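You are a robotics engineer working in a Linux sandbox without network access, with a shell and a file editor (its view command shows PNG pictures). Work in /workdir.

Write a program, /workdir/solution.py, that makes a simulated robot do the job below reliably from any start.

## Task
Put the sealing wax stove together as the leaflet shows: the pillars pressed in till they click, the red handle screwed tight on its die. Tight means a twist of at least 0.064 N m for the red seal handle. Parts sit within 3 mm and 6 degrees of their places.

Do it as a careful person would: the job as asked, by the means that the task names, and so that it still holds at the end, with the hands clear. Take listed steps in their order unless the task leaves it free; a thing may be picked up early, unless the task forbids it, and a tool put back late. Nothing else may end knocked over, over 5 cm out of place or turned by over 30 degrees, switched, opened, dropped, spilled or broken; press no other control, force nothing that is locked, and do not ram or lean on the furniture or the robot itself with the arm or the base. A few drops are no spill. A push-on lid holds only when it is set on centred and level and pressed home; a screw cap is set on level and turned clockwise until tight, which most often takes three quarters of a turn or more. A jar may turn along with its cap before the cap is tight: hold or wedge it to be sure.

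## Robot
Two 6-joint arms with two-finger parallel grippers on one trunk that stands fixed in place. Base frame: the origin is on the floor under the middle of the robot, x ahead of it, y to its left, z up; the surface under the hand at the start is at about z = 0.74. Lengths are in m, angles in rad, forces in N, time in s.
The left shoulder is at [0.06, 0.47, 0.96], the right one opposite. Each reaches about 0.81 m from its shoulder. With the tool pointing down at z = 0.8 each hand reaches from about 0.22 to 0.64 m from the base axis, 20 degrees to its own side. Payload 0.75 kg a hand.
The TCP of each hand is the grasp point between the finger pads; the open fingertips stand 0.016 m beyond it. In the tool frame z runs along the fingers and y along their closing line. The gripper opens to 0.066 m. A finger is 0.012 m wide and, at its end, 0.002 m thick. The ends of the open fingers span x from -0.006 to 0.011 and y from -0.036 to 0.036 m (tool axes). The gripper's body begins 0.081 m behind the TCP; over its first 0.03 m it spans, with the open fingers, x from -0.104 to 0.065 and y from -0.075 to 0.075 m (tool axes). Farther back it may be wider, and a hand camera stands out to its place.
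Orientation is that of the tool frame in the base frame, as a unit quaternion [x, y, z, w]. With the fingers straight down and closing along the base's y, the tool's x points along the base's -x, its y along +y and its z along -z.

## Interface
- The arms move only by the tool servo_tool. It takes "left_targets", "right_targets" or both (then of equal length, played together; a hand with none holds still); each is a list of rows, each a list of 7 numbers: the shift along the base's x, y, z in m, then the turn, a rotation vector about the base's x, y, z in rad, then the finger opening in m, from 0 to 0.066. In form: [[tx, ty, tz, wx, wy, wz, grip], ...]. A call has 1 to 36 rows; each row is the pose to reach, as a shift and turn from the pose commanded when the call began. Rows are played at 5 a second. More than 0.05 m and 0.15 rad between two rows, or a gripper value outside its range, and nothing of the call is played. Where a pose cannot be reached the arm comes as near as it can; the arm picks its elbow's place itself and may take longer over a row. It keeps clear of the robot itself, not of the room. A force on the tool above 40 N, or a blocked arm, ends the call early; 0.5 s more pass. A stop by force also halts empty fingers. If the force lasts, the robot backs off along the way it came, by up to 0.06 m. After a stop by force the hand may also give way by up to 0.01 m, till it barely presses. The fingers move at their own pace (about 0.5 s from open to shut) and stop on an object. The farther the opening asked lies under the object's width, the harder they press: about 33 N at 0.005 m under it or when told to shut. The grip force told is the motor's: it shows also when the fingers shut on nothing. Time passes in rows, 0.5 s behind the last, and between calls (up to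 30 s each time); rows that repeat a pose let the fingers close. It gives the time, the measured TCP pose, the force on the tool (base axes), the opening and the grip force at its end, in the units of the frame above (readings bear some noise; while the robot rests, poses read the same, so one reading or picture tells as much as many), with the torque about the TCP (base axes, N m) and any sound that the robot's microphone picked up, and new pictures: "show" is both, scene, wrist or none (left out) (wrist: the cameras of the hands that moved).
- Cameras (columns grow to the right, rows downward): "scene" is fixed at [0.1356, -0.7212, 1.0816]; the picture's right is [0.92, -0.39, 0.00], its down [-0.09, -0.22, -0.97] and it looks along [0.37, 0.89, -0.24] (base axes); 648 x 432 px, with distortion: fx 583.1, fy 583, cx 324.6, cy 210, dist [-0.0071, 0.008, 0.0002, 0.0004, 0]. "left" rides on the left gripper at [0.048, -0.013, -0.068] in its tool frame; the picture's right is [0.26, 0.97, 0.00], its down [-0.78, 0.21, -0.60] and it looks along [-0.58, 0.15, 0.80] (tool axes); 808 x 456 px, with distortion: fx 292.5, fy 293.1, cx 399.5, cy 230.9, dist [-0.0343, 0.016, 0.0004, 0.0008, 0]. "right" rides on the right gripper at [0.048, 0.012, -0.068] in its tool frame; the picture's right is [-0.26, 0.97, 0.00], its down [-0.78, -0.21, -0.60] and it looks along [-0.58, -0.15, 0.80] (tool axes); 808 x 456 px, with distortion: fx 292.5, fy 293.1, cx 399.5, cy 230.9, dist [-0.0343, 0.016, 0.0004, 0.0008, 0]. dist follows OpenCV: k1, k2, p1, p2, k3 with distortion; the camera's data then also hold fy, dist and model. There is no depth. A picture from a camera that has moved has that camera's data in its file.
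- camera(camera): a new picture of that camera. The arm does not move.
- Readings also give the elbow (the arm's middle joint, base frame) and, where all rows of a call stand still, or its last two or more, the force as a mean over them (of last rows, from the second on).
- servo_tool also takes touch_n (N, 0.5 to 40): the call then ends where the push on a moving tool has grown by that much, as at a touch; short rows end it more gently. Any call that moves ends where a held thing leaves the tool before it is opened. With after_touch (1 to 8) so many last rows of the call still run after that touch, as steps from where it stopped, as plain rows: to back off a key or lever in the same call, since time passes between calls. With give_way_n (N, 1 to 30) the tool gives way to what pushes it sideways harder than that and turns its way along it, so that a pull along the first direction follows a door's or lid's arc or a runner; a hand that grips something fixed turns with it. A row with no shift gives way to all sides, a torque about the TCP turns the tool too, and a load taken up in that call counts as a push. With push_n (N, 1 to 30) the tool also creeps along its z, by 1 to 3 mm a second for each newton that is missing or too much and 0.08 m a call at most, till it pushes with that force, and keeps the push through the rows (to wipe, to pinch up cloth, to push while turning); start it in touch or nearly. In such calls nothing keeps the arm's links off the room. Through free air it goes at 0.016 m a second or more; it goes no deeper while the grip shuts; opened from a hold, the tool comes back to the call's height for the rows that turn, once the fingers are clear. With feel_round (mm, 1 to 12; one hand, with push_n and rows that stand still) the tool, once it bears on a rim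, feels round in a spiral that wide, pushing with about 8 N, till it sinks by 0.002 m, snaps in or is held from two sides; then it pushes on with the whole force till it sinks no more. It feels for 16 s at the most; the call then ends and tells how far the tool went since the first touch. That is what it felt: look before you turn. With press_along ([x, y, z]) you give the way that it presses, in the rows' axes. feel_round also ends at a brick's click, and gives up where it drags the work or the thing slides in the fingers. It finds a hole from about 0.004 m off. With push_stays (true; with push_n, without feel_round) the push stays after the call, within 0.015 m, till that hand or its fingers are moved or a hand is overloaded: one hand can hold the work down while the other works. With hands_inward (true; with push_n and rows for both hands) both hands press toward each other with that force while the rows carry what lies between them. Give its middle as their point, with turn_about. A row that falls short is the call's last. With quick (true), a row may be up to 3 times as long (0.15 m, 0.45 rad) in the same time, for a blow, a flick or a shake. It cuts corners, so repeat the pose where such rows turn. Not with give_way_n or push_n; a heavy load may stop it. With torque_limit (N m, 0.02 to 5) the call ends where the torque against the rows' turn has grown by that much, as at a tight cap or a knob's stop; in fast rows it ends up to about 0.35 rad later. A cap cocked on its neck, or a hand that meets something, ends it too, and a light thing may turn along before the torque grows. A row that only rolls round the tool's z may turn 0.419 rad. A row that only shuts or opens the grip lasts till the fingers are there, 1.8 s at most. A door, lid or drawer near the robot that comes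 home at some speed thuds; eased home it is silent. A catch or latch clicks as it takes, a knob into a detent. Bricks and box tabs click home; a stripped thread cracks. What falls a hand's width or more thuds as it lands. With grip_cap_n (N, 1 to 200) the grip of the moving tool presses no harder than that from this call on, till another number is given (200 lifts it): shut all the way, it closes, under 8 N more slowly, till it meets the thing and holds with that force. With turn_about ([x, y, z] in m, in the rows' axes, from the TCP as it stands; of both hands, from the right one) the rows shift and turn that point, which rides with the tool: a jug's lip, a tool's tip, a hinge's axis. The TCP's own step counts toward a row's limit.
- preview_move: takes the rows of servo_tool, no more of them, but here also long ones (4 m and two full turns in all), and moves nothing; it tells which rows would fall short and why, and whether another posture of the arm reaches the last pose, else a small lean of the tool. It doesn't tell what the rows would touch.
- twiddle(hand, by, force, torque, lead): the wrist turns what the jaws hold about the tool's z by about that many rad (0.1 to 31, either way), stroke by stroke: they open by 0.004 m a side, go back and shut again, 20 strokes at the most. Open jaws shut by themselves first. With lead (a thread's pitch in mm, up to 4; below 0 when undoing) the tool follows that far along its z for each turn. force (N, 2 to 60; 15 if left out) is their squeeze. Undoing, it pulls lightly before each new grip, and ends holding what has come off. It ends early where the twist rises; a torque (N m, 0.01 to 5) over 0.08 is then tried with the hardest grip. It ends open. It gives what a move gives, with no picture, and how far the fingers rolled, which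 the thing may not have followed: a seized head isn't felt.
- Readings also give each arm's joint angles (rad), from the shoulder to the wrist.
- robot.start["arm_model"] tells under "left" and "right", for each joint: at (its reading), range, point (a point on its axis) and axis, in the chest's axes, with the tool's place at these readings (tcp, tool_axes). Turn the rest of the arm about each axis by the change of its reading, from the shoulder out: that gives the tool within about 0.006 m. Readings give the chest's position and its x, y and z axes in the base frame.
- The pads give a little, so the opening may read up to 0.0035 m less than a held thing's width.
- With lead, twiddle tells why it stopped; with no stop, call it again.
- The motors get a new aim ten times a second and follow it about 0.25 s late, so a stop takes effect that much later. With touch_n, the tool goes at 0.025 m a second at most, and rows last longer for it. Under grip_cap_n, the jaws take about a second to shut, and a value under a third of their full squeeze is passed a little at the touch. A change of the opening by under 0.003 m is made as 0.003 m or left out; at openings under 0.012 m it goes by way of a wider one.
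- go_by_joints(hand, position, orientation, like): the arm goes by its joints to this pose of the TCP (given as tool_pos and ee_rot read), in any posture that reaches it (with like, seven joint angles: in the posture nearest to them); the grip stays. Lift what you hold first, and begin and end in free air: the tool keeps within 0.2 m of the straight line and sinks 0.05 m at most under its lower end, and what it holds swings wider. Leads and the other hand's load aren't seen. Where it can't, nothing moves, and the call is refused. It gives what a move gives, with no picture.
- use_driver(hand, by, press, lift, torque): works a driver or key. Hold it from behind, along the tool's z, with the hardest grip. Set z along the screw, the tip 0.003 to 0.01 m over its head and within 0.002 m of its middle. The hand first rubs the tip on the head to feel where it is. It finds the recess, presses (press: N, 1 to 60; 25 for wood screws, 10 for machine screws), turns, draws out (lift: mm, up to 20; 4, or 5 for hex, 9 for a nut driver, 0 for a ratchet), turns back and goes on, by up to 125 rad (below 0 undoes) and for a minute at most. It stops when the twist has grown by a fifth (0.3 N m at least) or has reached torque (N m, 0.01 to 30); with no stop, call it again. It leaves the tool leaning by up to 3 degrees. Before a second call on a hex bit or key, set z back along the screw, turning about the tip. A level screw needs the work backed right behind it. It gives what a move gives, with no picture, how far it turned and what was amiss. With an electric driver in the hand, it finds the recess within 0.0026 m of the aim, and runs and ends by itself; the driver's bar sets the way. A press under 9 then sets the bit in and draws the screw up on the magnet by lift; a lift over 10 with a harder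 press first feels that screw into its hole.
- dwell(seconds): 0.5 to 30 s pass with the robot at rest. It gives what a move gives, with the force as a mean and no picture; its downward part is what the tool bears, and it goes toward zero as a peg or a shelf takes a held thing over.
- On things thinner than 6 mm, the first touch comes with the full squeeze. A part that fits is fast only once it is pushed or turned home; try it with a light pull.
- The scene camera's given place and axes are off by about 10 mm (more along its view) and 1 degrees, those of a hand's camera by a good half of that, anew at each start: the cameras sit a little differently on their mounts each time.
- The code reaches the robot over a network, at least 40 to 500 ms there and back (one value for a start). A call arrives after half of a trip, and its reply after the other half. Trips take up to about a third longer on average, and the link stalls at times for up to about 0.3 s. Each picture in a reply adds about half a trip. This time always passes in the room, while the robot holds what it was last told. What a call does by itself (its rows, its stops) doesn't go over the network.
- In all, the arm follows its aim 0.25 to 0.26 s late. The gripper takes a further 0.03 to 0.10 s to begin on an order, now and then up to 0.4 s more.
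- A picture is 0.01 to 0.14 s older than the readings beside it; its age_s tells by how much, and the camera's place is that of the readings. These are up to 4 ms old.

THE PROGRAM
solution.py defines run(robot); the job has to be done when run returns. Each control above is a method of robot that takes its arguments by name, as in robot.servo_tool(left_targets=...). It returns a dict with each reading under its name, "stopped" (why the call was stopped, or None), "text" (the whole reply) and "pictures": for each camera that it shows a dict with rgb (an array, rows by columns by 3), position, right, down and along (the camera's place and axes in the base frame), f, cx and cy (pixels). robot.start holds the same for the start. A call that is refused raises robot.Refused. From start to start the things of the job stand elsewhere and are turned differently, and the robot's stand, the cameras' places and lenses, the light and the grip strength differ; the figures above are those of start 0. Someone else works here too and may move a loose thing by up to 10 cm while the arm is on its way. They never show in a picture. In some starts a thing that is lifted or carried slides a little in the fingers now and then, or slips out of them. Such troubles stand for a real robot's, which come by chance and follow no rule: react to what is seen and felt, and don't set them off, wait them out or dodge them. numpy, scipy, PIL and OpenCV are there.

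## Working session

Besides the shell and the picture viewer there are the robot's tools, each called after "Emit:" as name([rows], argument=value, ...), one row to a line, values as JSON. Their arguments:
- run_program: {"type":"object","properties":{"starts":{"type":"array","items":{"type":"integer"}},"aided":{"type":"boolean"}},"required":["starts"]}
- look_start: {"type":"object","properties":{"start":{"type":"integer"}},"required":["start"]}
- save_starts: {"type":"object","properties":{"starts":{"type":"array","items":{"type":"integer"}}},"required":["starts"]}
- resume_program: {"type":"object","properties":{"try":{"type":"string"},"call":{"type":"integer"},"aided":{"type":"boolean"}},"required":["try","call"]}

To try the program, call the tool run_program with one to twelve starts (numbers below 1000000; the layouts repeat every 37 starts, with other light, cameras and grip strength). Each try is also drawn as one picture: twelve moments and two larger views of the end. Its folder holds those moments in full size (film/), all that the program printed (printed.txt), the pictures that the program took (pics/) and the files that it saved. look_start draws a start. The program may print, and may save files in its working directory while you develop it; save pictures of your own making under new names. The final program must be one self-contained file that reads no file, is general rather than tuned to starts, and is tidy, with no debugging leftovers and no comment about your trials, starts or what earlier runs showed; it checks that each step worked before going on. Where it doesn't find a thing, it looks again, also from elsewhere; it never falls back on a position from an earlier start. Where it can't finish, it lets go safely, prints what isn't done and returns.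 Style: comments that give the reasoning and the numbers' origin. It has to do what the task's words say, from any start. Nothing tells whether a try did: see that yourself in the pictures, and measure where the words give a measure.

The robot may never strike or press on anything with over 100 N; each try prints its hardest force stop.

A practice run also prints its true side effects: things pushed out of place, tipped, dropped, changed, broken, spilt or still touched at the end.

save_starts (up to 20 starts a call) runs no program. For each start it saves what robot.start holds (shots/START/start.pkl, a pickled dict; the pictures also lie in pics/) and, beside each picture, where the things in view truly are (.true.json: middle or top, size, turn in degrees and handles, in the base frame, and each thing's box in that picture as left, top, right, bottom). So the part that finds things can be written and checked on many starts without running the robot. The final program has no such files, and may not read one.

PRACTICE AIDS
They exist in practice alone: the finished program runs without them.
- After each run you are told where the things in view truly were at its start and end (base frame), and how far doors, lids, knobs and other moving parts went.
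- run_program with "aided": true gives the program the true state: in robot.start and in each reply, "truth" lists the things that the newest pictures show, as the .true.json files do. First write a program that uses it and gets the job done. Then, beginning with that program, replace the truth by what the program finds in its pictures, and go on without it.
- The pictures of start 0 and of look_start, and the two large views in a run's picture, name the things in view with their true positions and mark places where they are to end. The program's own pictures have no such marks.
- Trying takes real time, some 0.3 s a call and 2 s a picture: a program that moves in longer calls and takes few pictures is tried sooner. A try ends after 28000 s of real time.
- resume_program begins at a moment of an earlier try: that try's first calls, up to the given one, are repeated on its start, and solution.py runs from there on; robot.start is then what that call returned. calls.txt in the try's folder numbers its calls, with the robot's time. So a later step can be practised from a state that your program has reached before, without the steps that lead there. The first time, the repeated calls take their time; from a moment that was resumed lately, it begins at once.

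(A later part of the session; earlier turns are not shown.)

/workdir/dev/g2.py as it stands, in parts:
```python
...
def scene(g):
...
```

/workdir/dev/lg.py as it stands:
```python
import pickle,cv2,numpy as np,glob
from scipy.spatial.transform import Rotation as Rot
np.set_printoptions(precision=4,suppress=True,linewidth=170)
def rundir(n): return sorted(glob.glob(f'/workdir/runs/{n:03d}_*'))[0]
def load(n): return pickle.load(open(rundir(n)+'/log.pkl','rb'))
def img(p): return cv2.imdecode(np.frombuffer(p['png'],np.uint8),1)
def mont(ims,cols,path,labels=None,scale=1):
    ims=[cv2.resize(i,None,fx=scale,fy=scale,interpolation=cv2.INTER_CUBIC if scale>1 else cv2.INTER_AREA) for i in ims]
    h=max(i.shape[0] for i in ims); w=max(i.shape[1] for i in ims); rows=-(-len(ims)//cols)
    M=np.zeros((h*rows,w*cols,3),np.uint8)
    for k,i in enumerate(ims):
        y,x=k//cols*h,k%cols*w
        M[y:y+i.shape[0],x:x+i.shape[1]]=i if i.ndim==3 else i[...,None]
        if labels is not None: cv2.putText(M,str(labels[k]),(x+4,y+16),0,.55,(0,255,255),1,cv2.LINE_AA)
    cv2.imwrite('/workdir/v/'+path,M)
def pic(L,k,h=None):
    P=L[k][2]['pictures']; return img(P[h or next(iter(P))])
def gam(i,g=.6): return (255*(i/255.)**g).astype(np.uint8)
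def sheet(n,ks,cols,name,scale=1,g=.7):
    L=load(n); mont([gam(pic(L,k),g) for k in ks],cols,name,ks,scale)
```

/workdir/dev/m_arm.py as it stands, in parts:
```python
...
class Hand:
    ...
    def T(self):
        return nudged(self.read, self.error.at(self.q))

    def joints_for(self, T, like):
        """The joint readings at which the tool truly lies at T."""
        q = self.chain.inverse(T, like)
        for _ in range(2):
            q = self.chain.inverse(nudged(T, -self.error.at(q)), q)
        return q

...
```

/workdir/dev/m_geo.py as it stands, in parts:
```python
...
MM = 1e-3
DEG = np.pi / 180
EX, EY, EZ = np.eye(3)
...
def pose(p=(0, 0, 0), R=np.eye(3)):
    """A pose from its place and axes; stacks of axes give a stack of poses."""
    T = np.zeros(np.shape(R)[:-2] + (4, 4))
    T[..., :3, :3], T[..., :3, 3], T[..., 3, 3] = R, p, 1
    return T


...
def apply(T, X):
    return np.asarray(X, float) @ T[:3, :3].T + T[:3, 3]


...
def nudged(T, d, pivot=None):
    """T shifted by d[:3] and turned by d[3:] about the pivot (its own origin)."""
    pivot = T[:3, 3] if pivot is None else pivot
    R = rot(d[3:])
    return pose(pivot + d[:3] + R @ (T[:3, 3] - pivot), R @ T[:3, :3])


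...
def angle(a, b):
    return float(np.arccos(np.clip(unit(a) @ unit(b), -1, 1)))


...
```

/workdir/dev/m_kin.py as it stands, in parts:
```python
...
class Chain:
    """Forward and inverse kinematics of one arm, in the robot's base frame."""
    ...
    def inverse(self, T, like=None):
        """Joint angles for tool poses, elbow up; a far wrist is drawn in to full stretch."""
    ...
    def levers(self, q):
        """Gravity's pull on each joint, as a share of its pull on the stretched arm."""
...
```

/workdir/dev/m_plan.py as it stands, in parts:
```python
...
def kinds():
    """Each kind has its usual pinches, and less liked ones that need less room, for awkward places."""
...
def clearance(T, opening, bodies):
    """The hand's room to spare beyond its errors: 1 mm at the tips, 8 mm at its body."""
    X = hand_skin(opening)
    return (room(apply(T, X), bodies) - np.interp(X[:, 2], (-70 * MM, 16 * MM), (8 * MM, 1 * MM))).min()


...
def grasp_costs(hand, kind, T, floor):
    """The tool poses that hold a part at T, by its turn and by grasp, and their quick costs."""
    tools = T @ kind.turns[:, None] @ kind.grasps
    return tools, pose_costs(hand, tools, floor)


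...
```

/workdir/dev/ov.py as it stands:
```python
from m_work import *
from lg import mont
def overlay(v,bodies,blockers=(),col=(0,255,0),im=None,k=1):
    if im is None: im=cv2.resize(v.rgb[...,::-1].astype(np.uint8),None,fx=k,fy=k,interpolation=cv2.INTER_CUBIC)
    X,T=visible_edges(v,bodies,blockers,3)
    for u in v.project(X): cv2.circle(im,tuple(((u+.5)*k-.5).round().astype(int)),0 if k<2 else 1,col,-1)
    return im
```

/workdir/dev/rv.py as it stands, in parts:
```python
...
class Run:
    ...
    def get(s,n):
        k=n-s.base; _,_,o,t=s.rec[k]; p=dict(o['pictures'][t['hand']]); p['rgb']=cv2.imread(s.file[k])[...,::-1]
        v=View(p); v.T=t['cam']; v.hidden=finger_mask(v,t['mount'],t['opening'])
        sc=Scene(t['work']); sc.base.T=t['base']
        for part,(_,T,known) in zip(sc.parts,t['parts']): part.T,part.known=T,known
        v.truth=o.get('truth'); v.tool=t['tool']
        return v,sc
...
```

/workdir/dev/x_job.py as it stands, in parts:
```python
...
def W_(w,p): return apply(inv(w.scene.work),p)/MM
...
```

```bash
cd /workdir/runs/016_start26; awk '/STEP handle/{p=1} p' log.txt | grep -v -E "^[0-9]* (move|grip|look)" | cut -c1-165 | sed 's/ q \[.*//; s/slid \[[^]]*\]//; s/moved \[[^]]*\]//; s/  */ /g' | awk 'NR<18 || NR>46'
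```

```text
244 --- STEP handle t 366.9
244 PLAN handle right 1.9 direct lean 30 side 10 spare 9
246 sight handle True 106/0.77 at [-132. -68. 13.] t82 true [-132. -68. 12.] t82 y-16.0
248 sight handle True 122/0.82 at [-134. -67. 12.] t78 true [-132. -68. 12.] t82 y-16.0
250 sight handle True 90/0.82 at [-134. -66. 12.] t80 true [-132. -68. 12.] t82 y-16.0
253 held 54/0.91 miss [-92.3 31.7 15.6] 79.8 true [-134. -68. 48.] t83 y-16.0
255 held 54/0.83 miss [ 1.9 2. 34.2] 1.4 true [-25. -67. 94.] t4 y-101.0
257 held 54/0.86 miss [ 1.9 -0.8 11.1] 1.2 true [-25. -70. 71.] t3 y-101.0
259 held 54/0.91 miss [ 1.6 0.7 10.2] 0.5 true [-25. -69. 70.] t4 y-103.0
261 held 55/0.88 miss [-0.6 0.9 9. ] 0.4 true [-27. -70. 69.] t3 y-104.0
263 held 55/0.90 miss [ 0.1 -0.4 9.1] 0.6 true [-26. -70. 69.] t3 y-103.0
265 held 55/0.89 miss [0.3 0.9 8.9] 0.4 true [-26. -70. 69.] t3 y-104.0
267 held 55/0.91 miss [ 0.6 -0.3 9. ] 0.5 true [-26. -71. 69.] t2 y-103.0
269 held 54/0.90 miss [0.8 0.5 8.9] 0.5 true [-25. -70. 69.] t3 y-104.0
271 held 54/0.90 miss [ 0.8 -1.8 11. ] 0.3 true [-25. -72. 71.] t3 y-104.0
273 held 54/0.89 miss [-0.9 -0.3 8.9] 0.1 true [-27. -71. 69.] t3 y-104.0
273 TROUBLE the handle didn't go into its place
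325 --- inspect
329 sight hob True 276/0.72 at [-1. 51. 64.] t0 miss [ 0.4 -0.4 -0.4] 0.5 true [-1. 50. 65.] t0 y-89.0
330 sight spoon True 310/0.70 at [-1. 6. 67.] t0 miss [-0. -0.4 -0.6] 0.8 true [-2. 5. 67.] t0 y-90.0
331 sight die True 43/0.77 at [-24. -69. 20.] t1 miss [ 1.2 0.1 -1.4] 1.0 true [-25. -69. 21.] t0 y-180.0
331 --- STEP handle t 509.0
331 PLAN handle right 1.6 direct lean 30 side -0 spare 9
334 sight handle True 101/0.77 at [ -77. -268. 13.] t82 true [ -77. -268. 12.] t82 y-44.0
336 sight handle True 122/0.79 at [ -77. -268. 12.] t82 true [ -77. -268. 12.] t82 y-44.0
338 sight handle True 90/0.80 at [ -78. -266. 13.] t83 true [ -77. -268. 12.] t82 y-44.0
340 sight handle True 90/0.83 at [ -78. -266. 13.] t85 true [ -77. -268. 12.] t82 y-44.0
344 held 62/0.92 miss [ -26.1 -175.6 26.4] 85.9 true [ -79. -266. 55.] t86 y-44.0
346 held 62/0.85 miss [ 0.1 0.2 32.1] 0.2 true [-26. -69. 92.] t1 y-108.0
348 held 61/0.88 miss [-0.5 -1.1 11.9] 1.4 true [-27. -69. 72.] t1 y-105.0
350 held 61/0.90 miss [0.5 1.9 9. ] 1.0 true [-25. -68. 69.] t1 y-106.0
352 held 61/0.89 miss [ 0.8 -0.3 9. ] 0.5 true [-25. -70. 69.] t2 y-106.0
354 held 60/0.88 miss [-1.8 0.2 9. ] 0.2 true [-28. -70. 69.] t2 y-106.0
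356 held 60/0.89 miss [ 1.2 -0.5 8.9] 0.5 true [-25. -71. 69.] t1 y-106.0
358 held 60/0.89 miss [ 0.7 -1.2 9. ] 0.3 true [-25. -71. 69.] t2 y-106.0
360 held 60/0.89 miss [-0.3 0.3 9.8] 0.5 true [-26. -70. 70.] t2 y-106.0
362 held 60/0.90 miss [ 2.1 -0.1 9. ] 0.4 true [-24. -70. 69.] t2 y-106.0
364 held 60/0.90 miss [1.2 0.3 8.9] 0.5 true [-25. -70. 69.] t2 y-106.0
364 TROUBLE the handle didn't go into its place
364 --- recover
366 held 60/0.88 miss [ 0.1 -2.6 46.8] 0.5 true [-26. -72. 107.] t3 y-106.0
368 held 60/0.88 miss [ -25.1 -174.5 1.2] 83.2 true [ -80. -263. 32.] t86 y-46.0
372 sight handle True 107/0.85 at [ -79. -265. 13.] t82 true [ -80. -265. 12.] t83 y-34.0
372 --- inspect
376 sight hob True 277/0.72 at [-1. 52. 65.] t0 miss [ 0.4 -0.4 -0.6] 0.4 true [-1. 50. 65.] t0 y-89.0
377 sight spoon True 325/0.68 at [-1. 7. 68.] t1 miss [-0. -0.4 -0.7] 0.9 true [-1. 5. 67.] t0 y-90.0
378 sight die True 44/0.80 at [-24. -68. 21.] t2 miss [ 1.6 0. -1.2] 2.0 true [-25. -68. 21.] t0 y-180.0
378 --- STEP handle t 587.1
378 PLAN handle right 1.7 direct lean 30 side 0 spare 9
381 sight handle True 95/0.80 at [ -80. -265. 13.] t82 true [ -80. -265. 12.] t83 y-34.0
383 sight handle True 122/0.81 at [ -80. -265. 12.] t82 true [ -80. -265. 12.] t83 y-34.0
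385 sight handle True 90/0.82 at [ -80. -263. 12.] t83 true [ -80. -265. 12.] t83 y-34.0
388 held 55/0.90 miss [ -24.2 -181.6 21.7] 82.9 true [ -79. -267. 51.] t83 y-33.0
390 held 55/0.81 miss [-0. 0.1 35.7] 0.7 true [-26. -68. 96.] t0 y-101.0
392 held 55/0.86 miss [ 1.2 -1.6 16.9] 1.0 true [-25. -70. 77.] t1 y-101.0
394 held 55/0.90 miss [-0.4 -0.8 9. ] 0.7 true [-26. -69. 69.] t1 y-102.0
396 held 54/0.90 miss [ 0.2 -1.1 5.4] 0.7 true [-26. -70. 66.] t1 y-103.0
397 TWIST 0.07 true [-26. -71. 64.] t1 y-134.0
399 STROKES left 125 lean 35
403 sight handle True 186/0.69 at [-26. -70. 65.] t1 miss [-0.4 -0.5 4.4] 1.6 true [-26. -70. 64.] t0 y-134.0
405 TWIST -0.01 true [-26. -70. 64.] t0 y-134.0
408 sight handle True 273/0.70 at [-26. -70. 64.] t2 miss [ 0. -0.1 3.9] 2.3 true [-26. -70. 64.] t0 y-134.0
411 TWIST 0.14 true [-25. -69. 63.] t0 y102.0
414 sight handle True 277/0.67 at [-25. -69. 64.] t2 miss [0.8 0.4 3.4] 2.5 true [-25. -69. 63.] t0 y102.0
417 TWIST 0.17 true [-25. -69. 63.] t0 y-23.0
420 sight handle True 278/0.67 at [-25. -69. 64.] t2 miss [0.7 0.4 3. ] 2.4 true [-25. -69. 63.] t0 y-23.0
423 TWIST 0.12 true [-25. -69. 62.] t0 y-150.0
426 sight handle True 279/0.66 at [-25. -69. 63.] t2 miss [0.9 0.4 2.5] 2.6 true [-25. -69. 62.] t0 y-151.0
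429 TWIST 0.18 true [-25. -69. 62.] t0 y85.0
432 sight handle True 273/0.69 at [-25. -69. 63.] t2 miss [0.4 0.3 2.1] 1.9 true [-25. -69. 62.] t0 y85.0
433 --- inspect
436 sight hob True 287/0.66 at [-1. 51. 65.] t0 miss [ 0.3 -0.5 -0.4] 0.4 true [-1. 50. 65.] t0 y-89.0
437 sight spoon True 367/0.63 at [-7. 2. 72.] t10 true [-7. 1. 72.] t10 y-73.0
440 sight spoon False 352/0.29 at [-1. 7. 68.] t0 miss [ 0. -0. 0.] 0.0 true [-7. 1. 72.] t10 y-73.0
440 --- recover
442 --- inspect
445 sight hob True 377/0.56 at [-1. 51. 64.] t0 miss [ 0.3 -0.4 -0.4] 0.4 true [-1. 50. 65.] t0 y-89.0
446 sight spoon True 363/0.66 at [-7. 2. 72.] t10 true [-7. 1. 72.] t10 y-73.0
449 sight spoon False 377/0.26 at [-1. 7. 68.] t0 miss [-0. 0. -0.] 0.0 true [-7. 1. 72.] t10 y-73.0
449 --- STEP spoon t 734.9
449 scan 0.9s spoon 0.94 d0.13 [-20. 44. 73.]
451 scan 0.8s spoon 1.22 OK d0.18 [-20. 44. 73.]
451 PLAN spoon left 0.1 direct lean 20 side 3 spare 9
453 sight spoon True 252/0.64 at [-7. 2. 71.] t10 true [-7. 1. 72.] t10 y-73.0
455 sight spoon True 342/0.63 at [-7. 2. 72.] t10 true [-7. 1. 72.] t10 y-73.0
457 sight spoon True 389/0.60 at [-7. 1. 73.] t10 true [-7. 1. 72.] t10 y-73.0
459 sight spoon True 393/0.63 at [-7. 2. 73.] t10 true [-7. 1. 72.] t10 y-73.0
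462 held 260/0.67 miss [-20.1 -5.8 51.5] 19.5 true [ -8. 1. 110.] t10 y-73.0
464 held 258/0.65 miss [-1.4 -1.5 35.3] 0.4 true [ -2. 4. 102.] t1 y-90.0
466 held 258/0.65 miss [-0.2 -0.2 20.4] 0.5 true [-1. 6. 88.] t1 y-90.0
468 held 258/0.65 miss [ 0.9 -0.1 5.9] 0.3 true [ 1. 6. 73.] t1 y-90.0
472 sight spoon True 243/0.67 at [-0. 8. 68.] t1 miss [-0.1 1.3 0.7] 0.6 true [-0. 7. 67.] t0 y-89.0
472 --- inspect
475 sight hob True 285/0.71 at [-1. 52. 64.] t0 miss [ 0.1 0.4 -0.4] 0.5 true [-1. 51. 65.] t0 y-89.0
476 sight spoon True 325/0.65 at [-0. 8. 68.] t1 miss [ 0.4 1.3 -0.7] 0.6 true [-0. 7. 67.] t0 y-89.0
476 --- finish
478 END real 1579
```

```bash
cd /workdir/dev; cat > q5.py <<'E'
from rv import *
import sys
for name in sys.argv[1:]:
    R=Run(name); ns=[int(l.split()[0]) for l in open(R.d+'/log.txt') if 'TWIST' in l]; out=[]
    for n in ns:
        _,k,o,_=R.rec[n-R.base]; h='left' if 'left_targets' in k else 'right'
        Rm=Rotation.from_quat(o[h+'_ee_rot']).as_matrix(); t=np.array(o[h+'_torque'])
        o2=R.rec[n-R.base+1][2]; t2=np.array(o2[h+'_torque'])
        out.append('%.2f|%.2f|%.2f'%(t[2],-t@Rm[:,2],-t2@Rm[:,2]))
    print(name,' '.join(out))
    print('  heights',[l.split('miss')[1].split(']')[0].split()[-1] for l in open(R.d+'/log.txt') if 'sight handle' in l and 'miss' in l])
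E
python q5.py 015_start5 016_start2 016_start35 016_start26; python - <<'E'
from rv import *
R=Run('016_start26'); last=None
for k,(n,a,o,t) in enumerate(R.rec):
    for x in o.get('truth') or []:
        if 'spoon' in x['name'] and k>240 and (x['centre'],x['yaw'])!=last: last=(x['centre'],x['yaw']); print(k,last)
E
sed -n '/^399 STROKES/,/^412/p' ../runs/016_start26/log.txt | grep -E "move|grip" | cut -c1-150
```

```text
015_start5 0.23|0.01|0.00 0.08|-0.02|-0.02 0.15|-0.02|-0.00 0.13|-0.02|0.05 0.14|-0.02|-0.01 0.14|0.02|0.02 0.11|-0.01|-0.04 0.14|-0.00|0.03 0.16|-0.00|0.00 0.42|0.26|0.06 0.31|0.14|0.01
  heights ['5.', '-0.3', '5.1', '4.7', '4.', '3.6', '3.2', '2.8', '1.9', '1.9', '1.6', '1.4']
016_start2 0.16|0.03|0.02 0.06|-0.02|-0.00 0.10|0.00|0.02 0.09|0.02|-0.01 0.09|0.01|0.03 0.09|0.01|0.01 0.04|-0.03|0.00 0.10|0.05|0.03 0.08|-0.02|0.01 0.28|0.16|-0.06 0.33|0.18|0.03
  heights ['4.3', '3.6', '3.3', '2.7', '2.4', '1.8', '1.2', '0.9', '0.5', '0.', '-0.']
016_start35 0.11|0.03|-0.05 0.12|0.04|0.06 0.08|0.01|-0.02 0.14|0.07|-0.05 0.15|0.01|-0.05 0.09|0.02|-0.02 0.13|0.05|-0.05 0.07|0.01|-0.04 0.08|-0.00|-0.08 0.09|-0.01|0.01 0.38|0.25|-0.03 0.33|0.22|-0.05
  heights ['3.6', '3.4', '2.8', '2.8', '2.1', '1.8', '1.3', '1.', '0.6', '-0.', '-0.1', '-0.2']
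016_start26 0.07|-0.06|-0.05 -0.01|0.02|-0.01 0.14|-0.03|-0.02 0.17|-0.00|0.01 0.12|0.01|0.08 0.18|-0.02|0.03
  heights ['4.4', '3.9', '3.4', '3.', '2.5', '2.1']
241 ([0.503, 0.085, 0.814], -90.0)
351 ([0.504, 0.085, 0.814], -90.0)
405 ([0.5, 0.082, 0.819], -77.0)
407 ([0.498, 0.081, 0.819], -73.0)
461 ([0.497, 0.081, 0.857], -73.0)
463 ([0.503, 0.084, 0.849], -90.0)
465 ([0.504, 0.086, 0.834], -90.0)
466 ([0.504, 0.086, 0.835], -90.0)
467 ([0.506, 0.086, 0.82], -90.0)
469 ([0.505, 0.087, 0.815], -89.0)
470 ([0.505, 0.087, 0.814], -89.0)
401 move r t634 off [-2.9 -3.4 -4.  -0.3 -0.1 -0. ] F [-2.5, -2.1, -0.8] g35.9 q [ 0.5 -0.5  2.3 -0.   1.2 -0. ]
402 move l t637 off [-5.   1.7  2.8 -0.1  0.2 -0.2] F [-4.4, 7.8, -0.7] g35.9 q [-1.1  0.9  0.9  0.6  1.3 -1.5]
403    sight handle True 186/0.69 moved [-0.8 -0.4  1.3  0.2 -1.3 -0. ] at [-26. -70.  65.] t1 miss [-0.4 -0.5  4.4] 1.6 true [-26. -70.  64.] t0 y-13
404 move l t640 off [-4.2  2.5 -4.8  0.5  0.5 -0.3] F [0.1, 0.8, -2.8] g35.9 q [-1.   1.   0.8  0.6  1.2 -1.5]
405 move l t645 off [ -2.1   3.4 -11.4   1.3   0.8  -0.1] F [-5.0, 4.4, 2.3] g35.9 q [-0.6  1.   0.8 -0.6  1.2  1.5]
406 grip l t646 off [ 0.   0.1 -0.1  0.1 -0.1  0. ] F [-1.5, 0.9, 2.4] g35.9 q [-0.6  1.   0.8 -0.6  1.2  1.5]
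407 move l t651 off [-0.7  2.2 -6.   0.7  0.3 -0.1] F [-5.8, 9.7, -2.3] g35.9 q [-1.   1.   0.8  0.6  1.2 -1.5]
408    sight handle True 273/0.70 moved [-1.2 -0.6 -0.3  1.  -2.1 -0.2] at [-26. -70.  64.] t2 miss [ 0.  -0.1  3.9] 2.3 true [-26. -70.  64.] t0 y-13
409 move l t653 off [ 0.3  1.   1.   0.1  0.  -0.2] F [-9.5, 14.7, 0.3] g35.9 q [-1.   1.   0.8  0.6  1.2 -1.5]
410 grip l t655 off [ 0.4 -0.3  0.7 -0.2  0.1  0.1] F [-6.1, 9.5, -0.3] g26.9 q [-1.   1.   0.8  0.6  1.2 -1.5]
411 move l t660 off [-0.8  0.4 -1.3 -0.  -0.3  0.3] F [-12.1, 9.0, 7.0] g26.9 q [-0.6  1.   0.8 -0.6  1.2  1.5]
412 grip l t662 off [ 0.   0.   0.1  0.   0.1 -0.1] F [-0.1, 1.2, -0.2] g35.9 q [-0.6  1.   0.8 -0.6  1.2  1.5]
```

```bash
cd /workdir/runs; sed -n '/^181 PLAN/,/^200 /p' 016_start4/log.txt | grep -v " look " | cut -c1-190| sed 's/  */ /g'; echo; sed -n '/^204 PLAN/,/^234 /p' 016_start35/log.txt | grep -v " look " | cut -c1-190 | sed 's/  */ /g' | grep -v -E "sight (hob|spoon)"
```

```text
181 PLAN die right 2.3 direct lean 50 side -6 spare 9
182 move l t210 off [ 1.7 -0.1 1. -0.3 -0.2 -0.1] F [1.9, -1.5, -1.8] g21.4 q [-0.6 -0.4 2.2 0. 1.2 0. ]
183 move r t213 off [ 1.2 0.9 -0.3 0.1 -0. -0.2] F [9.4, 4.6, -2.3] g42.0 q [ 0.5 0.9 1. -0.6 1. 1. ]
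184 sight die True 156/0.67 moved [ 1.6 -0.5 -1.1 -0.1 0.5 1.8] at [ 121. -292. 9.] t21 true [ 120. -292. 11.] t22 y-16.0
185 move r t215 off [-0.1 -0.5 -0. 0.1 -0.1 0.1] F [14.1, 7.0, -3.1] g42.0 q [ 0.5 1. 0.9 -0.6 0.9 1. ]
186 sight die True 185/0.72 moved [-3.4 1.2 -0.4 4.3 13.6 -2.3] at [ 119. -292. 8.] t35 true [ 120. -292. 11.] t22 y-16.0
187 move r t217 off [ 0.5 -1.1 1.8 0.1 -0.4 -0.1] F [10.0, 4.8, 0.3] g42.0 q [ 0.5 0.9 1. -0.6 0.9 1. ]
187 PLAN die right 3.4 direct lean 60 side -6 spare 9
188 move r t218 off [-0.9 -0.3 2.8 -0.1 -0.1 -0.1] F [-8.1, -4.7, 1.0] g42.0 q [ 0.5 0.9 0.9 -0.5 1. 0.9]
189 sight die True 129/0.77 moved [ 1.9 -0.2 2.7 -2.6 -10.8 1.3] at [ 120. -292. 10.] t24 true [ 120. -292. 11.] t22 y-16.0
190 move r t220 off [0.5 0.8 0. 0.2 0.1 0.1] F [5.9, 2.9, -2.6] g42.0 q [ 0.5 1. 1.1 -0.8 0.8 1.2]
191 sight die True 187/0.68 moved [ 0.7 0. 0.3 -1. -2.8 0.2] at [ 121. -292. 11.] t21 true [ 120. -292. 11.] t22 y-16.0
192 move r t222 off [-0.1 0.4 -0.8 -0.1 0.1 -0.1] F [10.9, 6.3, -3.3] g42.0 q [ 0.5 1. 1. -0.9 0.7 1.2]
193 sight die True 131/0.70 moved [-0.6 0.2 0.7 0. -0.1 -0.7] at [ 120. -292. 11.] t21 true [ 120. -292. 11.] t22 y-16.0
194 grip r t223 off [-0.1 0.4 -0.3 0.2 -0. 0.2] F [3.5, 2.0, -0.2] g23.1 q [ 0.5 1. 1. -0.9 0.7 1.2]
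195 move r t224 off [-2. -0.4 -3.5 -0.2 0.5 0.1] F [14.8, 8.1, -9.0] g23.1 q [ 0.5 1. 1.1 -0.8 0.8 1.2]
196 held 94/0.80 slid [-0.7 -0.2 0.9 0.2 -1.3 0.3] miss [ 138.4 -223.6 26.2] 25.3 true [ 118. -292. 47.] t22 y-16.0
196 TROUBLE the die can't be set as it sits in the fingers
196 --- recover
197 move r t226 off [-1.9 -1.6 -5.2 -0.5 0.5 -0.3] F [2.5, 1.3, -7.3] g23.1 q [ 0.5 0.9 1. -0.8 0.8 1.1]
198 held 92/0.77 slid [-0.2 -0. 0.4 0.2 0.1 0.2] miss [ 136.7 -225.5 60.9] 26.2 true [ 115. -293. 82.] t23 y-16.0
199 move r t230 off [-0.6 0.8 -2.3 -0.1 0.2 0. ] F [6.2, 8.2, -3.1] g23.1 q [ 0.9 0.8 1.3 -0.1 0.9 0. ]

204 PLAN die right 1.6 direct lean 35 side -2 spare 9
205 move r t321 off [-0.2 -0.5 -2.2 0. 0.1 0.1] F [7.1, 4.6, -1.1] g41.6 q [ 0.6 0.9 0.9 -0.4 1.1 0.9]
206 sight die True 141/0.63 moved [ 1.7 -1.5 -0.8 2.8 9.9 -0.5] at [ 125. -213. 8.] t21 true [ 124. -213. 10.] t23 y-12.0
207 move r t324 off [-2. -2.3 -1.3 0.2 -0.3 0.2] F [-5.3, -3.9, -0.8] g41.6 q [ 0.5 1.2 0.4 -0.2 1.3 0.7]
208 sight die True 208/0.63 moved [-1. 0.5 1.2 1.2 0.3 0.7] at [ 124. -213. 9.] t22 true [ 124. -213. 10.] t23 y-12.0
209 !! None None OUT OF REACH
209 move r t326 off [-5.2 0.5 17.1 -0.6 -0.5 -0.3] F [-11.1, -6.2, 2.8] g41.6 q [ 0.5 1.2 0.4 -0.2 1.3 0.7]
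210 sight die True 208/0.61 moved [-0.1 0.2 0.3 -0.2 -0.1 0.2] at [ 124. -213. 10.] t21 true [ 124. -213. 10.] t23 y-12.0
211 !! None None OUT OF REACH
211 move r t327 off [-2.2 -0.3 16.8 -0.1 -0.9 0. ] F [-6.8, -2.1, 3.5] g41.6 q [ 0.5 1.2 0.4 -0.2 1.3 0.7]
212 sight die True 211/0.64 moved [-0.1 -0.1 0.1 0.3 -0.1 -0.1] at [ 124. -213. 10.] t21 true [ 124. -213. 10.] t23 y-12.0
213 !! None None OUT OF REACH
213 move r t329 off [ 0.9 -0.6 15.7 0.6 -1.4 -0. ] F [4.7, 2.6, 2.5] g41.6 q [ 0.5 1.2 0.4 -0.2 1.3 0.7]
214 grip r t331 off [-0.3 0.2 -1.6 0. 0.3 -0. ] F [-17.5, -9.1, 2.3] g6.3 q [ 0.5 1.2 0.4 -0.1 1.3 0.7]
215 grip r t333 off [-0. 0.3 -1. 0.2 -0.1 0.2] F [11.8, 6.7, 0.1] g41.4 q [ 0.5 1.2 0.4 -0.1 1.3 0.7]
216 move r t334 off [ 4. -0.9 10. 0.4 -0.8 0.2] F [-5.8, -3.5, -4.6] g41.4 q [ 0.5 1.1 0.5 -0.1 1.3 0.7]
216 TROUBLE the fingers shut to 6.3 mm on the die
216 --- recover
217 grip r t336 off [-0.6 -0.1 -1.3 -0. 0. 0.1] F [0.4, -0.1, -1.4] g53.3 q [ 0.5 1.1 0.6 -0.1 1.3 0.7]
218 move r t337 off [ 4. -1.1 7. 0.6 -0.7 0.1] F [19.5, 10.6, -1.8] g53.3 q [ 0.5 1. 0.6 -0.1 1.3 0.7]
218 --- inspect
219 move r t340 off [ 2.2 2.1 4.7 0.8 -0. 0.6] F [4.3, 5.7, 0.6] g65.9 q [ 0.8 0.8 1. 0. 0.9 -0. ]
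223 --- STEP die t 341.4
223 PLAN die right 2.0 direct lean 45 side -0 spare 9
224 move r t347 off [-0.8 -1.6 -3. -0.3 0.3 0.1] F [-1.4, -0.8, -1.8] g42.0 q [ 0.6 0.9 1. -0.3 1. 0.9]
225 sight die True 117/0.76 moved [ 1.3 -0.3 -1.2 -0.5 -0.7 -1.1] at [ 125. -213. 9.] t21 true [ 124. -212. 10.] t22 y-12.0
226 move r t349 off [ 0.9 -1.7 -1.9 0.1 -0. -0. ] F [13.2, 7.9, -2.5] g42.0 q [ 0.6 1. 0.8 -0.3 1. 0.9]
227 sight die True 207/0.71 moved [-0.7 0.2 1.1 0.7 2.3 -0.3] at [ 125. -213. 10.] t23 true [ 124. -212. 10.] t22 y-12.0
228 move r t352 off [-0.2 -0.7 1.9 0.2 0. 0.1] F [-4.6, -2.5, 0.6] g42.0 q [ 0.5 1.1 0.7 -0.3 1.1 0.9]
229 sight die True 238/0.65 moved [-0.3 0.2 0.4 -0.2 -0.1 -0.1] at [ 124. -213. 10.] t23 true [ 124. -212. 10.] t22 y-12.0
230 move r t354 off [-0.4 -1.2 -1.4 -0.2 0.1 -0. ] F [-11.4, -7.9, -0.2] g42.0 q [ 0.5 1.1 0.7 -0.3 1.1 0.9]
231 sight die True 244/0.60 moved [ 0.1 -0.2 -0.3 0.1 0. 0. ] at [ 124. -213. 10.] t23 true [ 124. -212. 10.] t22 y-12.0
232 grip r t356 off [ 0.9 0.9 1.9 0.2 -0.1 0. ] F [0.1, 0.3, 0.1] g23.1 q [ 0.5 1.1 0.7 -0.3 1.1 0.9]
233 !! None stopped in row 4 (right hand): the held thing left the tool; the commanded pose is now the measured one 
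233 move r t358 off [-0.3 -0.1 -2.3 0.2 0.1 0.2] F [11.9, 8.1, 0.3] g0.0 q [ 0.5 1.1 0.7 -0.3 1.1 0.8]
233 TROUBLE the die slipped out of the fingers
233 --- recover
234 grip r t360 off [-0.2 0.2 -1.6 0. -0. -0.1] F [3.5, 2.4, -1.0] g12.0 q [ 0.5 1.1 0.7 -0.3 1.1 0.9]
```

```bash
cd /workdir/dev; ls ../runs/016_start4/ck*| tr '\n' ' '; sed -n 1,25p p3.py; sed -n 55,94p m_kin.py
```

```text
../runs/016_start4/ck_011.pkl ../runs/016_start4/ck_030.pkl ../runs/016_start4/ck_059.pkl ../runs/016_start4/ck_085.pkl ../runs/016_start4/ck_116.pkl ../runs/016_start4/ck_144.pkl ../runs/016_start4/ck_162.pkl ../runs/016_start4/ck_181.pkl ../runs/016_start4/ck_209.pkl ../runs/016_start4/ck_234.pkl ../runs/016_start4/ck_242.pkl ../runs/016_start4/ck_249.pkl ../runs/016_start4/ck_256.pkl ../runs/016_start4/ck_263.pkl ../runs/016_start4/ck_270.pkl ../runs/016_start4/ck_277.pkl ../runs/016_start4/ck_284.pkl from x_job import *
import glob
register()
def world(s,run='01[4-9]'):
    w=pickle.load(open(sorted(glob.glob(f'/workdir/runs/{run}_start{s}/ck_*.pkl'))[0],'rb'))[0]; K=kinds()
    for p in w.scene.parts: p.kind=K[p.name]
    return w
def table(w,only=None):
    sc=w.scene; out=''
    for p in sc.parts:
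        if (only is None and p.name not in ('pillar','hob')) or p.name==only:
            t0=time.time()
            try:
                pl,d=w.plan(p); out+=' %s:%s%.1f/%d'%(p.name[:3],pl.hand.name[0],pl.cost,angle(pl.grasp[:3,2],-EZ)/DEG); P=p.T@pl.turn@pl.grasp; out+='[s%.0f b%.2f g%.0f]'%(np.arcsin(P[2,1])/DEG,pl.hand.joints_for(P,np.zeros(6))[2]-pl.hand.chain.crank,(pl.gape-pl.width)/MM)
                if not d: q=w.transfer(p,pl.goal,w.seat_goal(p)); out+='>%s%.1f/%d'%(q.hand.name[0],q.cost,angle(q.grasp[:3,2],-EZ)/DEG)
            except Trouble as e: out+=' %s:NONE'%p.name[:3]
            out+='(%.0fs)'%(time.time()-t0)
        T=p.T; p.T=sc.base.T@p.seat
    return out,T
if __name__=='__main__':
  for s in sys.argv[1:]:
    w=world(s); out,T=table(w,os.environ.get('ONLY')); d=T[:3,3]+.05*T[:3,2]-w.hands[1].chain.shoulder
    print(s,out,'| handle r %.2f dir %.0f'%(norm(d[:2]),wrap(np.arctan2(T[1,2],T[0,2])-np.arctan2(d[1],d[0]))/DEG),flush=True)
        R = rolled @ turn_y(q[4]) @ turn_z(q[5])
        axes = np.array([EZ, waist[:, 1], waist[:, 1], fore[:, 2], rolled[:, 1], R[:, 2]])
        points = np.array([self.shoulder, self.shoulder, elbow, wrist, wrist, wrist])
        return pose(wrist + R[:, 2] * self.hand, R), axes, points

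    def forward(self, q):
        return self.frames(q)[0]

    def jacobian(self, q):
        T, axes, points = self.frames(q)
        return np.vstack([np.cross(axes, T[:3, 3] - points).T, axes.T])

    def to_wrist(self, T):
        return T[..., :3, 3] - T[..., :3, 2] * self.hand - self.shoulder

    def inverse(self, T, like=None):
        """Joint angles for tool poses, elbow up; a far wrist is drawn in to full stretch."""
        x, y, z = np.moveaxis(self.to_wrist(T), -1, 0)
        a, b = self.upper, self.fore
        bend = np.arccos(np.clip((x * x + y * y + z * z - a * a - b * b) / (2 * a * b), -1, 1))
        lift = np.arctan2(b * np.sin(bend), a + b * np.cos(bend))
        q1, q2, q3 = np.arctan2(y, x), np.arctan2(np.hypot(x, y), z) - lift - self.crank, bend + self.crank
        R = (turn_z(q1) @ turn_y(q2 + q3)).swapaxes(-1, -2) @ T[..., :3, :3]
        q4, q5 = np.arctan2(R[..., 1, 2], R[..., 0, 2]), np.arccos(np.clip(R[..., 2, 2], -1, 1))
        q6 = np.arctan2(R[..., 2, 1], -R[..., 2, 0])
        # The wrist has two postures for each pose; take the one nearer to `like`.
        flip = np.abs(wrap(q4 - (0.0 if like is None else like[3]))) > np.pi / 2
        return np.stack([q1, q2, q3, wrap(q4 + np.pi * flip), q5 * (1 - 2 * flip), wrap(q6 + np.pi * flip)], -1)

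    def strain(self, q):
        """How awkward these postures are for fine work; infinite beyond the joints' range."""
        spare = np.minimum(q - self.limits[:, 0], self.limits[:, 1] - q) - (0, 0.03, 0.05, 0, 0.1, 0.15)
        bend = q[..., 2] - self.crank
        # A stretched arm steers coarsely, and a straight wrist can't steer sideways.
        cost = (np.clip(0.8 - bend, 0, None) / 0.4) ** 2 + 0.15 * q[..., 3] ** 2 + 0.05 * q[..., 5] ** 2
        cost += (0.2 + np.sin(q[..., 3]) ** 2) * 2 * np.exp(-(q[..., 4] / 0.25) ** 2)
        return np.where((spare.min(-1) > 0) & (bend > 0.3), cost, np.inf)

    def levers(self, q):
        """Gravity's pull on each joint, as a share of its pull on the stretched arm."""
```

View /workdir/runs/016_start4/film.png

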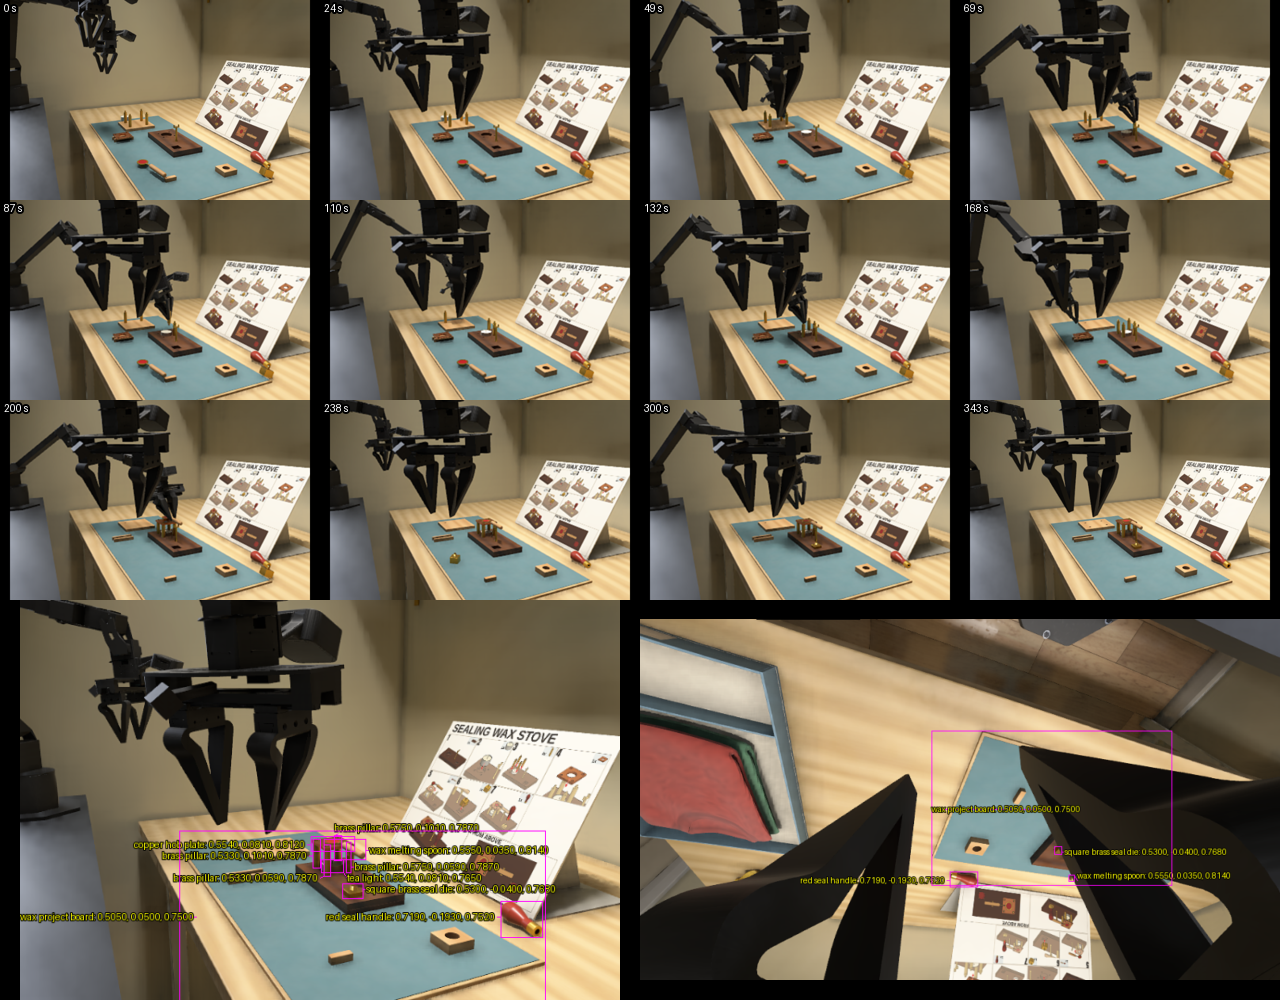

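```bash
cd /workdir/dev; cat > p5.py <<'E'
from p3 import *
w=pickle.load(open('/workdir/runs/016_start4/ck_234.pkl','rb'))[0]; K=kinds()
for p in w.scene.parts: p.kind=K[p.name]
sc=w.scene; p=sc.handle; h=w.hands[1]; print(W_(w,p.T[:3,3]),W_(w,apply(p.T,(0,0,.052))),angle(p.T[:3,2],EZ)/DEG, W_(w,sc.leaflet.T[:3,3]))
tools,c=grasp_costs(h,p.kind,p.T,sc.floor); c=c+p.kind.dislike
for k in np.argsort(c,axis=None)[:60:4]:
    i=np.unravel_index(k,c.shape); T=tools[i]
    print('%.1f'%c[i],'side %.0f lean %.0f bend %.2f gape %.0f'%(np.arcsin(T[2,1])/DEG,np.arctan2(-T[2,0],-T[2,2])/DEG,h.joints_for(T,np.zeros(6))[2]-h.chain.crank,p.kind.gapes[i[1]]/MM),{b.name:round(clearance(T,p.kind.gapes[i[1]],[b])/MM,1) for b in (sc.ground,sc.leaflet)})
E
python p5.py | sed 's/np.float64//g'
```

```text
[ 160.3 -258.     2.1] [ 165.7 -206.5    6.8] 84.76562968193413 [200.4 -11.1  -7. ]
3.3 side -33 lean 31 bend 0.57 gape 44 {'ground': (-7.0), 'leaflet': (10.7)}
4.1 side -33 lean 36 bend 0.61 gape 44 {'ground': (-5.7), 'leaflet': (12.1)}
5.5 side -33 lean 36 bend 0.63 gape 35 {'ground': (-1.2), 'leaflet': (16.6)}
inf side -8 lean -65 bend 0.00 gape 35 {'ground': (-43.7), 'leaflet': (-40.2)}
inf side -8 lean -45 bend 0.00 gape 35 {'ground': (5.9), 'leaflet': (-27.3)}
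inf side -8 lean -105 bend 0.00 gape 35 {'ground': (-53.9), 'leaflet': (-37.6)}
inf side -8 lean -85 bend 0.00 gape 35 {'ground': (-53.5), 'leaflet': (-38.3)}
inf side -8 lean -145 bend 0.00 gape 35 {'ground': (-53.9), 'leaflet': (-7.3)}
inf side -8 lean -125 bend 0.00 gape 35 {'ground': (-54.0), 'leaflet': (-14.4)}
inf side -13 lean 15 bend 0.00 gape 35 {'ground': (6.0), 'leaflet': (12.9)}
inf side -13 lean 35 bend 0.00 gape 35 {'ground': (4.7), 'leaflet': (11.9)}
inf side -3 lean -90 bend 0.00 gape 44 {'ground': (-53.8), 'leaflet': (-41.8)}
inf side -3 lean -80 bend 0.00 gape 44 {'ground': (-53.4), 'leaflet': (-41.4)}
inf side -3 lean -110 bend 0.00 gape 44 {'ground': (-53.9), 'leaflet': (-24.3)}
inf side -3 lean -100 bend 0.00 gape 44 {'ground': (-54.0), 'leaflet': (-39.4)}
```

```bash
cd /workdir/dev; cat > q6.py <<'E'
from rv import *
from scipy.optimize import least_squares
data={}
for name in ('016_start2','016_start26','016_start35','016_start4','015_start5'):
    R=Run(name); st=R.rec[0][2]
    for hn in ('left','right'):
        ch=Chain(st['arm_model'][hn],np.array(st['chest position'])); C=None; rows=[]
        def rd(o):
            T=pose(o[hn+'_tool_pos'],Rotation.from_quat(o[hn+'_ee_rot']).as_matrix()); return T,ch.inverse(T,np.delete(o[hn+'_joint angles'],2)*ch.signs)
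        prev=None
        for n,k,o,t in R.rec[1:]:
            if n=='go_by_joints' and k['hand']==hn: C=pose(k['position'],Rotation.from_quat(k['orientation']).as_matrix())
            elif n=='servo_tool' and hn+'_targets' in k and C is not None:
                T,q=rd(o); r=np.array(k[hn+'_targets'])[:,:6]
                if o['stopped'] or 'out of reach' in o['text']: C=None
                else:
                    Q=[ch.inverse(C,prev)]
                    for x in r: Q.append(ch.inverse(nudged(C,x),Q[-1]))
                    C=nudged(C,r[-1])
                    if len(r)>2 and 'grip_cap_n' not in k: rows.append((prev,np.array(Q),q,ch.levers(prev),ch.levers(q)))
            if hn+'_tool_pos' in o: prev=rd(o)[1]
        data[name,hn]=rows
def sim(rows,j,sag,bias,f0,f1,v0):
    n=max(len(r[1]) for r in rows); dt=.025
    L=np.array([len(r[1])-1 for r in rows]); Q=np.array([np.r_[r[1][:,j],np.full(n-len(r[1]),r[1][-1,j])] for r in rows])
    q=np.array([r[0][j] for r in rows]); l0=np.array([r[3][j] for r in rows]); l1=np.array([r[4][j] for r in rows])
    for t in np.arange(0,L.max()*.2+.5,dt):
        u=np.clip((t-.2)/.2,0,n-1.001); i=int(u); c=Q[:,i]*(1-u+i)+Q[:,i+1]*(u-i); lv=l0+(l1-l0)*np.clip(u/L,0,1)
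        d=c+sag*lv+bias-q; f=f0+f1*abs(lv)
        v=np.clip(d/f,-1,1)*v0+np.sign(d)*np.clip(abs(d)-f,0,None)/.06
        q=q+v*dt*(t<L*.2+.5)
    return q-np.array([r[2][j] for r in rows])
for j in (1,2):
  for key in list(data)[:6]:
    rows=data[key]; out=[]
    for v0 in (0,.002,.005,.01,.02):
        r=least_squares(lambda p:sim(rows,j,*p*1e-3,v0)*1e3,[27,0,4,14] if j==1 else [9,0,3,6],loss='cauchy',f_scale=2,max_nfev=12,diff_step=1e-2,x_scale=1)
        out.append('%.1f/%.1f'%(np.median(abs(r.fun)),np.percentile(abs(r.fun),90)))
    print(j,key,len(rows),out)
E
timeout 550 python q6.py
```

```text
1 ('016_start2', 'left') 66 ['1.9/5.4', '1.9/5.3', '1.8/5.3', '1.8/5.2', '1.4/7.0']
1 ('016_start2', 'right') 61 ['2.3/6.0', '2.5/5.8', '2.6/5.5', '2.4/6.3', '2.1/6.4']
1 ('016_start26', 'left') 121 ['3.4/14.1', '3.4/13.7', '3.5/13.4', '3.6/13.2', '3.9/13.0']
1 ('016_start26', 'right') 90 ['2.8/7.6', '3.3/8.0', '3.2/8.3', '3.1/9.5', '3.6/10.0']
1 ('016_start35', 'left') 70 ['2.0/6.0', '1.9/6.7', '2.0/6.3', '2.0/6.1', '1.7/7.0']
1 ('016_start35', 'right') 73 ['2.3/6.7', '2.3/5.9', '2.3/6.5', '2.1/6.5', '2.4/6.5']
2 ('016_start2', 'left') 66 ['2.1/7.6', '2.0/7.1', '2.0/6.8', '2.0/6.3', '2.0/6.6']
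2 ('016_start2', 'right') 61 ['2.9/7.9', '3.1/8.2', '3.4/8.8', '3.6/8.9', '3.6/8.1']
2 ('016_start26', 'left') 121 ['4.1/12.6', '4.0/12.9', '4.0/12.7', '4.4/12.3', '4.5/12.1']
2 ('016_start26', 'right') 90 ['3.3/10.5', '3.0/11.0', '2.6/10.5', '2.8/11.2', '2.7/12.0']
2 ('016_start35', 'left') 70 ['3.0/7.5', '2.8/7.7', '2.9/7.6', '3.1/7.5', '2.2/8.3']
2 ('016_start35', 'right') 73 ['3.6/10.8', '3.5/11.5', '3.3/10.9', '3.3/10.8', '3.2/10.6']
```

```bash
cd /workdir/dev; python - <<'E'
from p3 import *
for s,c in ((26,'451'),(26,'244'),(2,'204'),(35,'260')):
    w=pickle.load(open(f'/workdir/runs/016_start{s}/ck_{c}.pkl','rb'))[0]
    for h in w.hands: print(s,h.name[0],(h.play.figures[1:3]*1e3).round().tolist())
E
grep -E "^[0-9]+ move l" ../runs/016_start26/log.txt | awk -F'[][]' '{split($1,a," "); split($2,b," "); printf "%s:%s ", a[1], b[3]}' | fold -w 200; grep -E "out of reach|!!" ../runs/016_start26/log.txt | head
```

```text
5:4.7 9:-0.4 15:0.4 17:1.1 19:1.8 21:2.1 23:0.9 25:1.2 27:-0.6 29:-2. 31:-2.3 33:-2.8 35:0.1 38:3.2 40:0.6 42:0.6 44:-0.2 47:-0.1 49:-0.9 51:-3.1 53:0.8 55:1.5 57:1.2 59:2.5 66:-1.6 67:-2.3 69:-1.4 71
:-0.1 74:0.2 76:0.5 78:1.4 80:4.5 82:1.2 84:2.7 86:1.7 88:1.1 95:-1.2 96:-0.3 98:-2. 100:-0. 103:-1.2 105:2.2 107:0.7 109:5.3 111:4.7 113:4.3 115:0.3 117:-0. 119:-0.8 121:2.2 129:-1. 130:-0.2 132:0.8 
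134:0.3 137:-0.9 139:1.9 141:-0.8 143:4.7 145:0.4 147:0.3 149:-0.9 151:0.8 160:-1.1 161:-1.2 163:-0.3 165:0.3 168:-1.2 170:-0.4 172:-2.1 174:3.8 176:-0.6 178:1.1 180:-1.6 182:2.2 202:0.7 204:1.5 206:3
.9 208:1. 211:-2.7 213:3.8 215:0.6 217:0.9 219:0.4 221:-3.5 223:-1.8 283:-0.4 288:-1.4 327:3.3 332:-2.1 374:1.7 379:1.3 402:2.8 404:-4.8 405:-11.4 407:-6. 409:1. 411:-1.3 413:-5.1 415:-0.2 417:-1.1 41
9:-4. 421:-2. 423:-1.5 425:-7.1 427:0.5 429:-0.6 431:-2.8 433:1.6 434:0.4 438:-2.6 442:-4.2 443:-2.9 447:-1.7 450:-3.4 452:0.4 454:-2.1 456:1.3 458:0.7 461:-2. 463:0.6 465:5.8 467:0.4 469:-2.1 471:0.3
 473:-0.4 477:-1.9 63    !! snap None 
92    !! snap None 
126    !! snap None 
157    !! snap None Traceback (most recent call last):
  File "<stdin>", line 3, in <module>
FileNotFoundError: [Errno 2] No such file or directory: '/workdir/runs/016_start26/ck_451.pkl'
```

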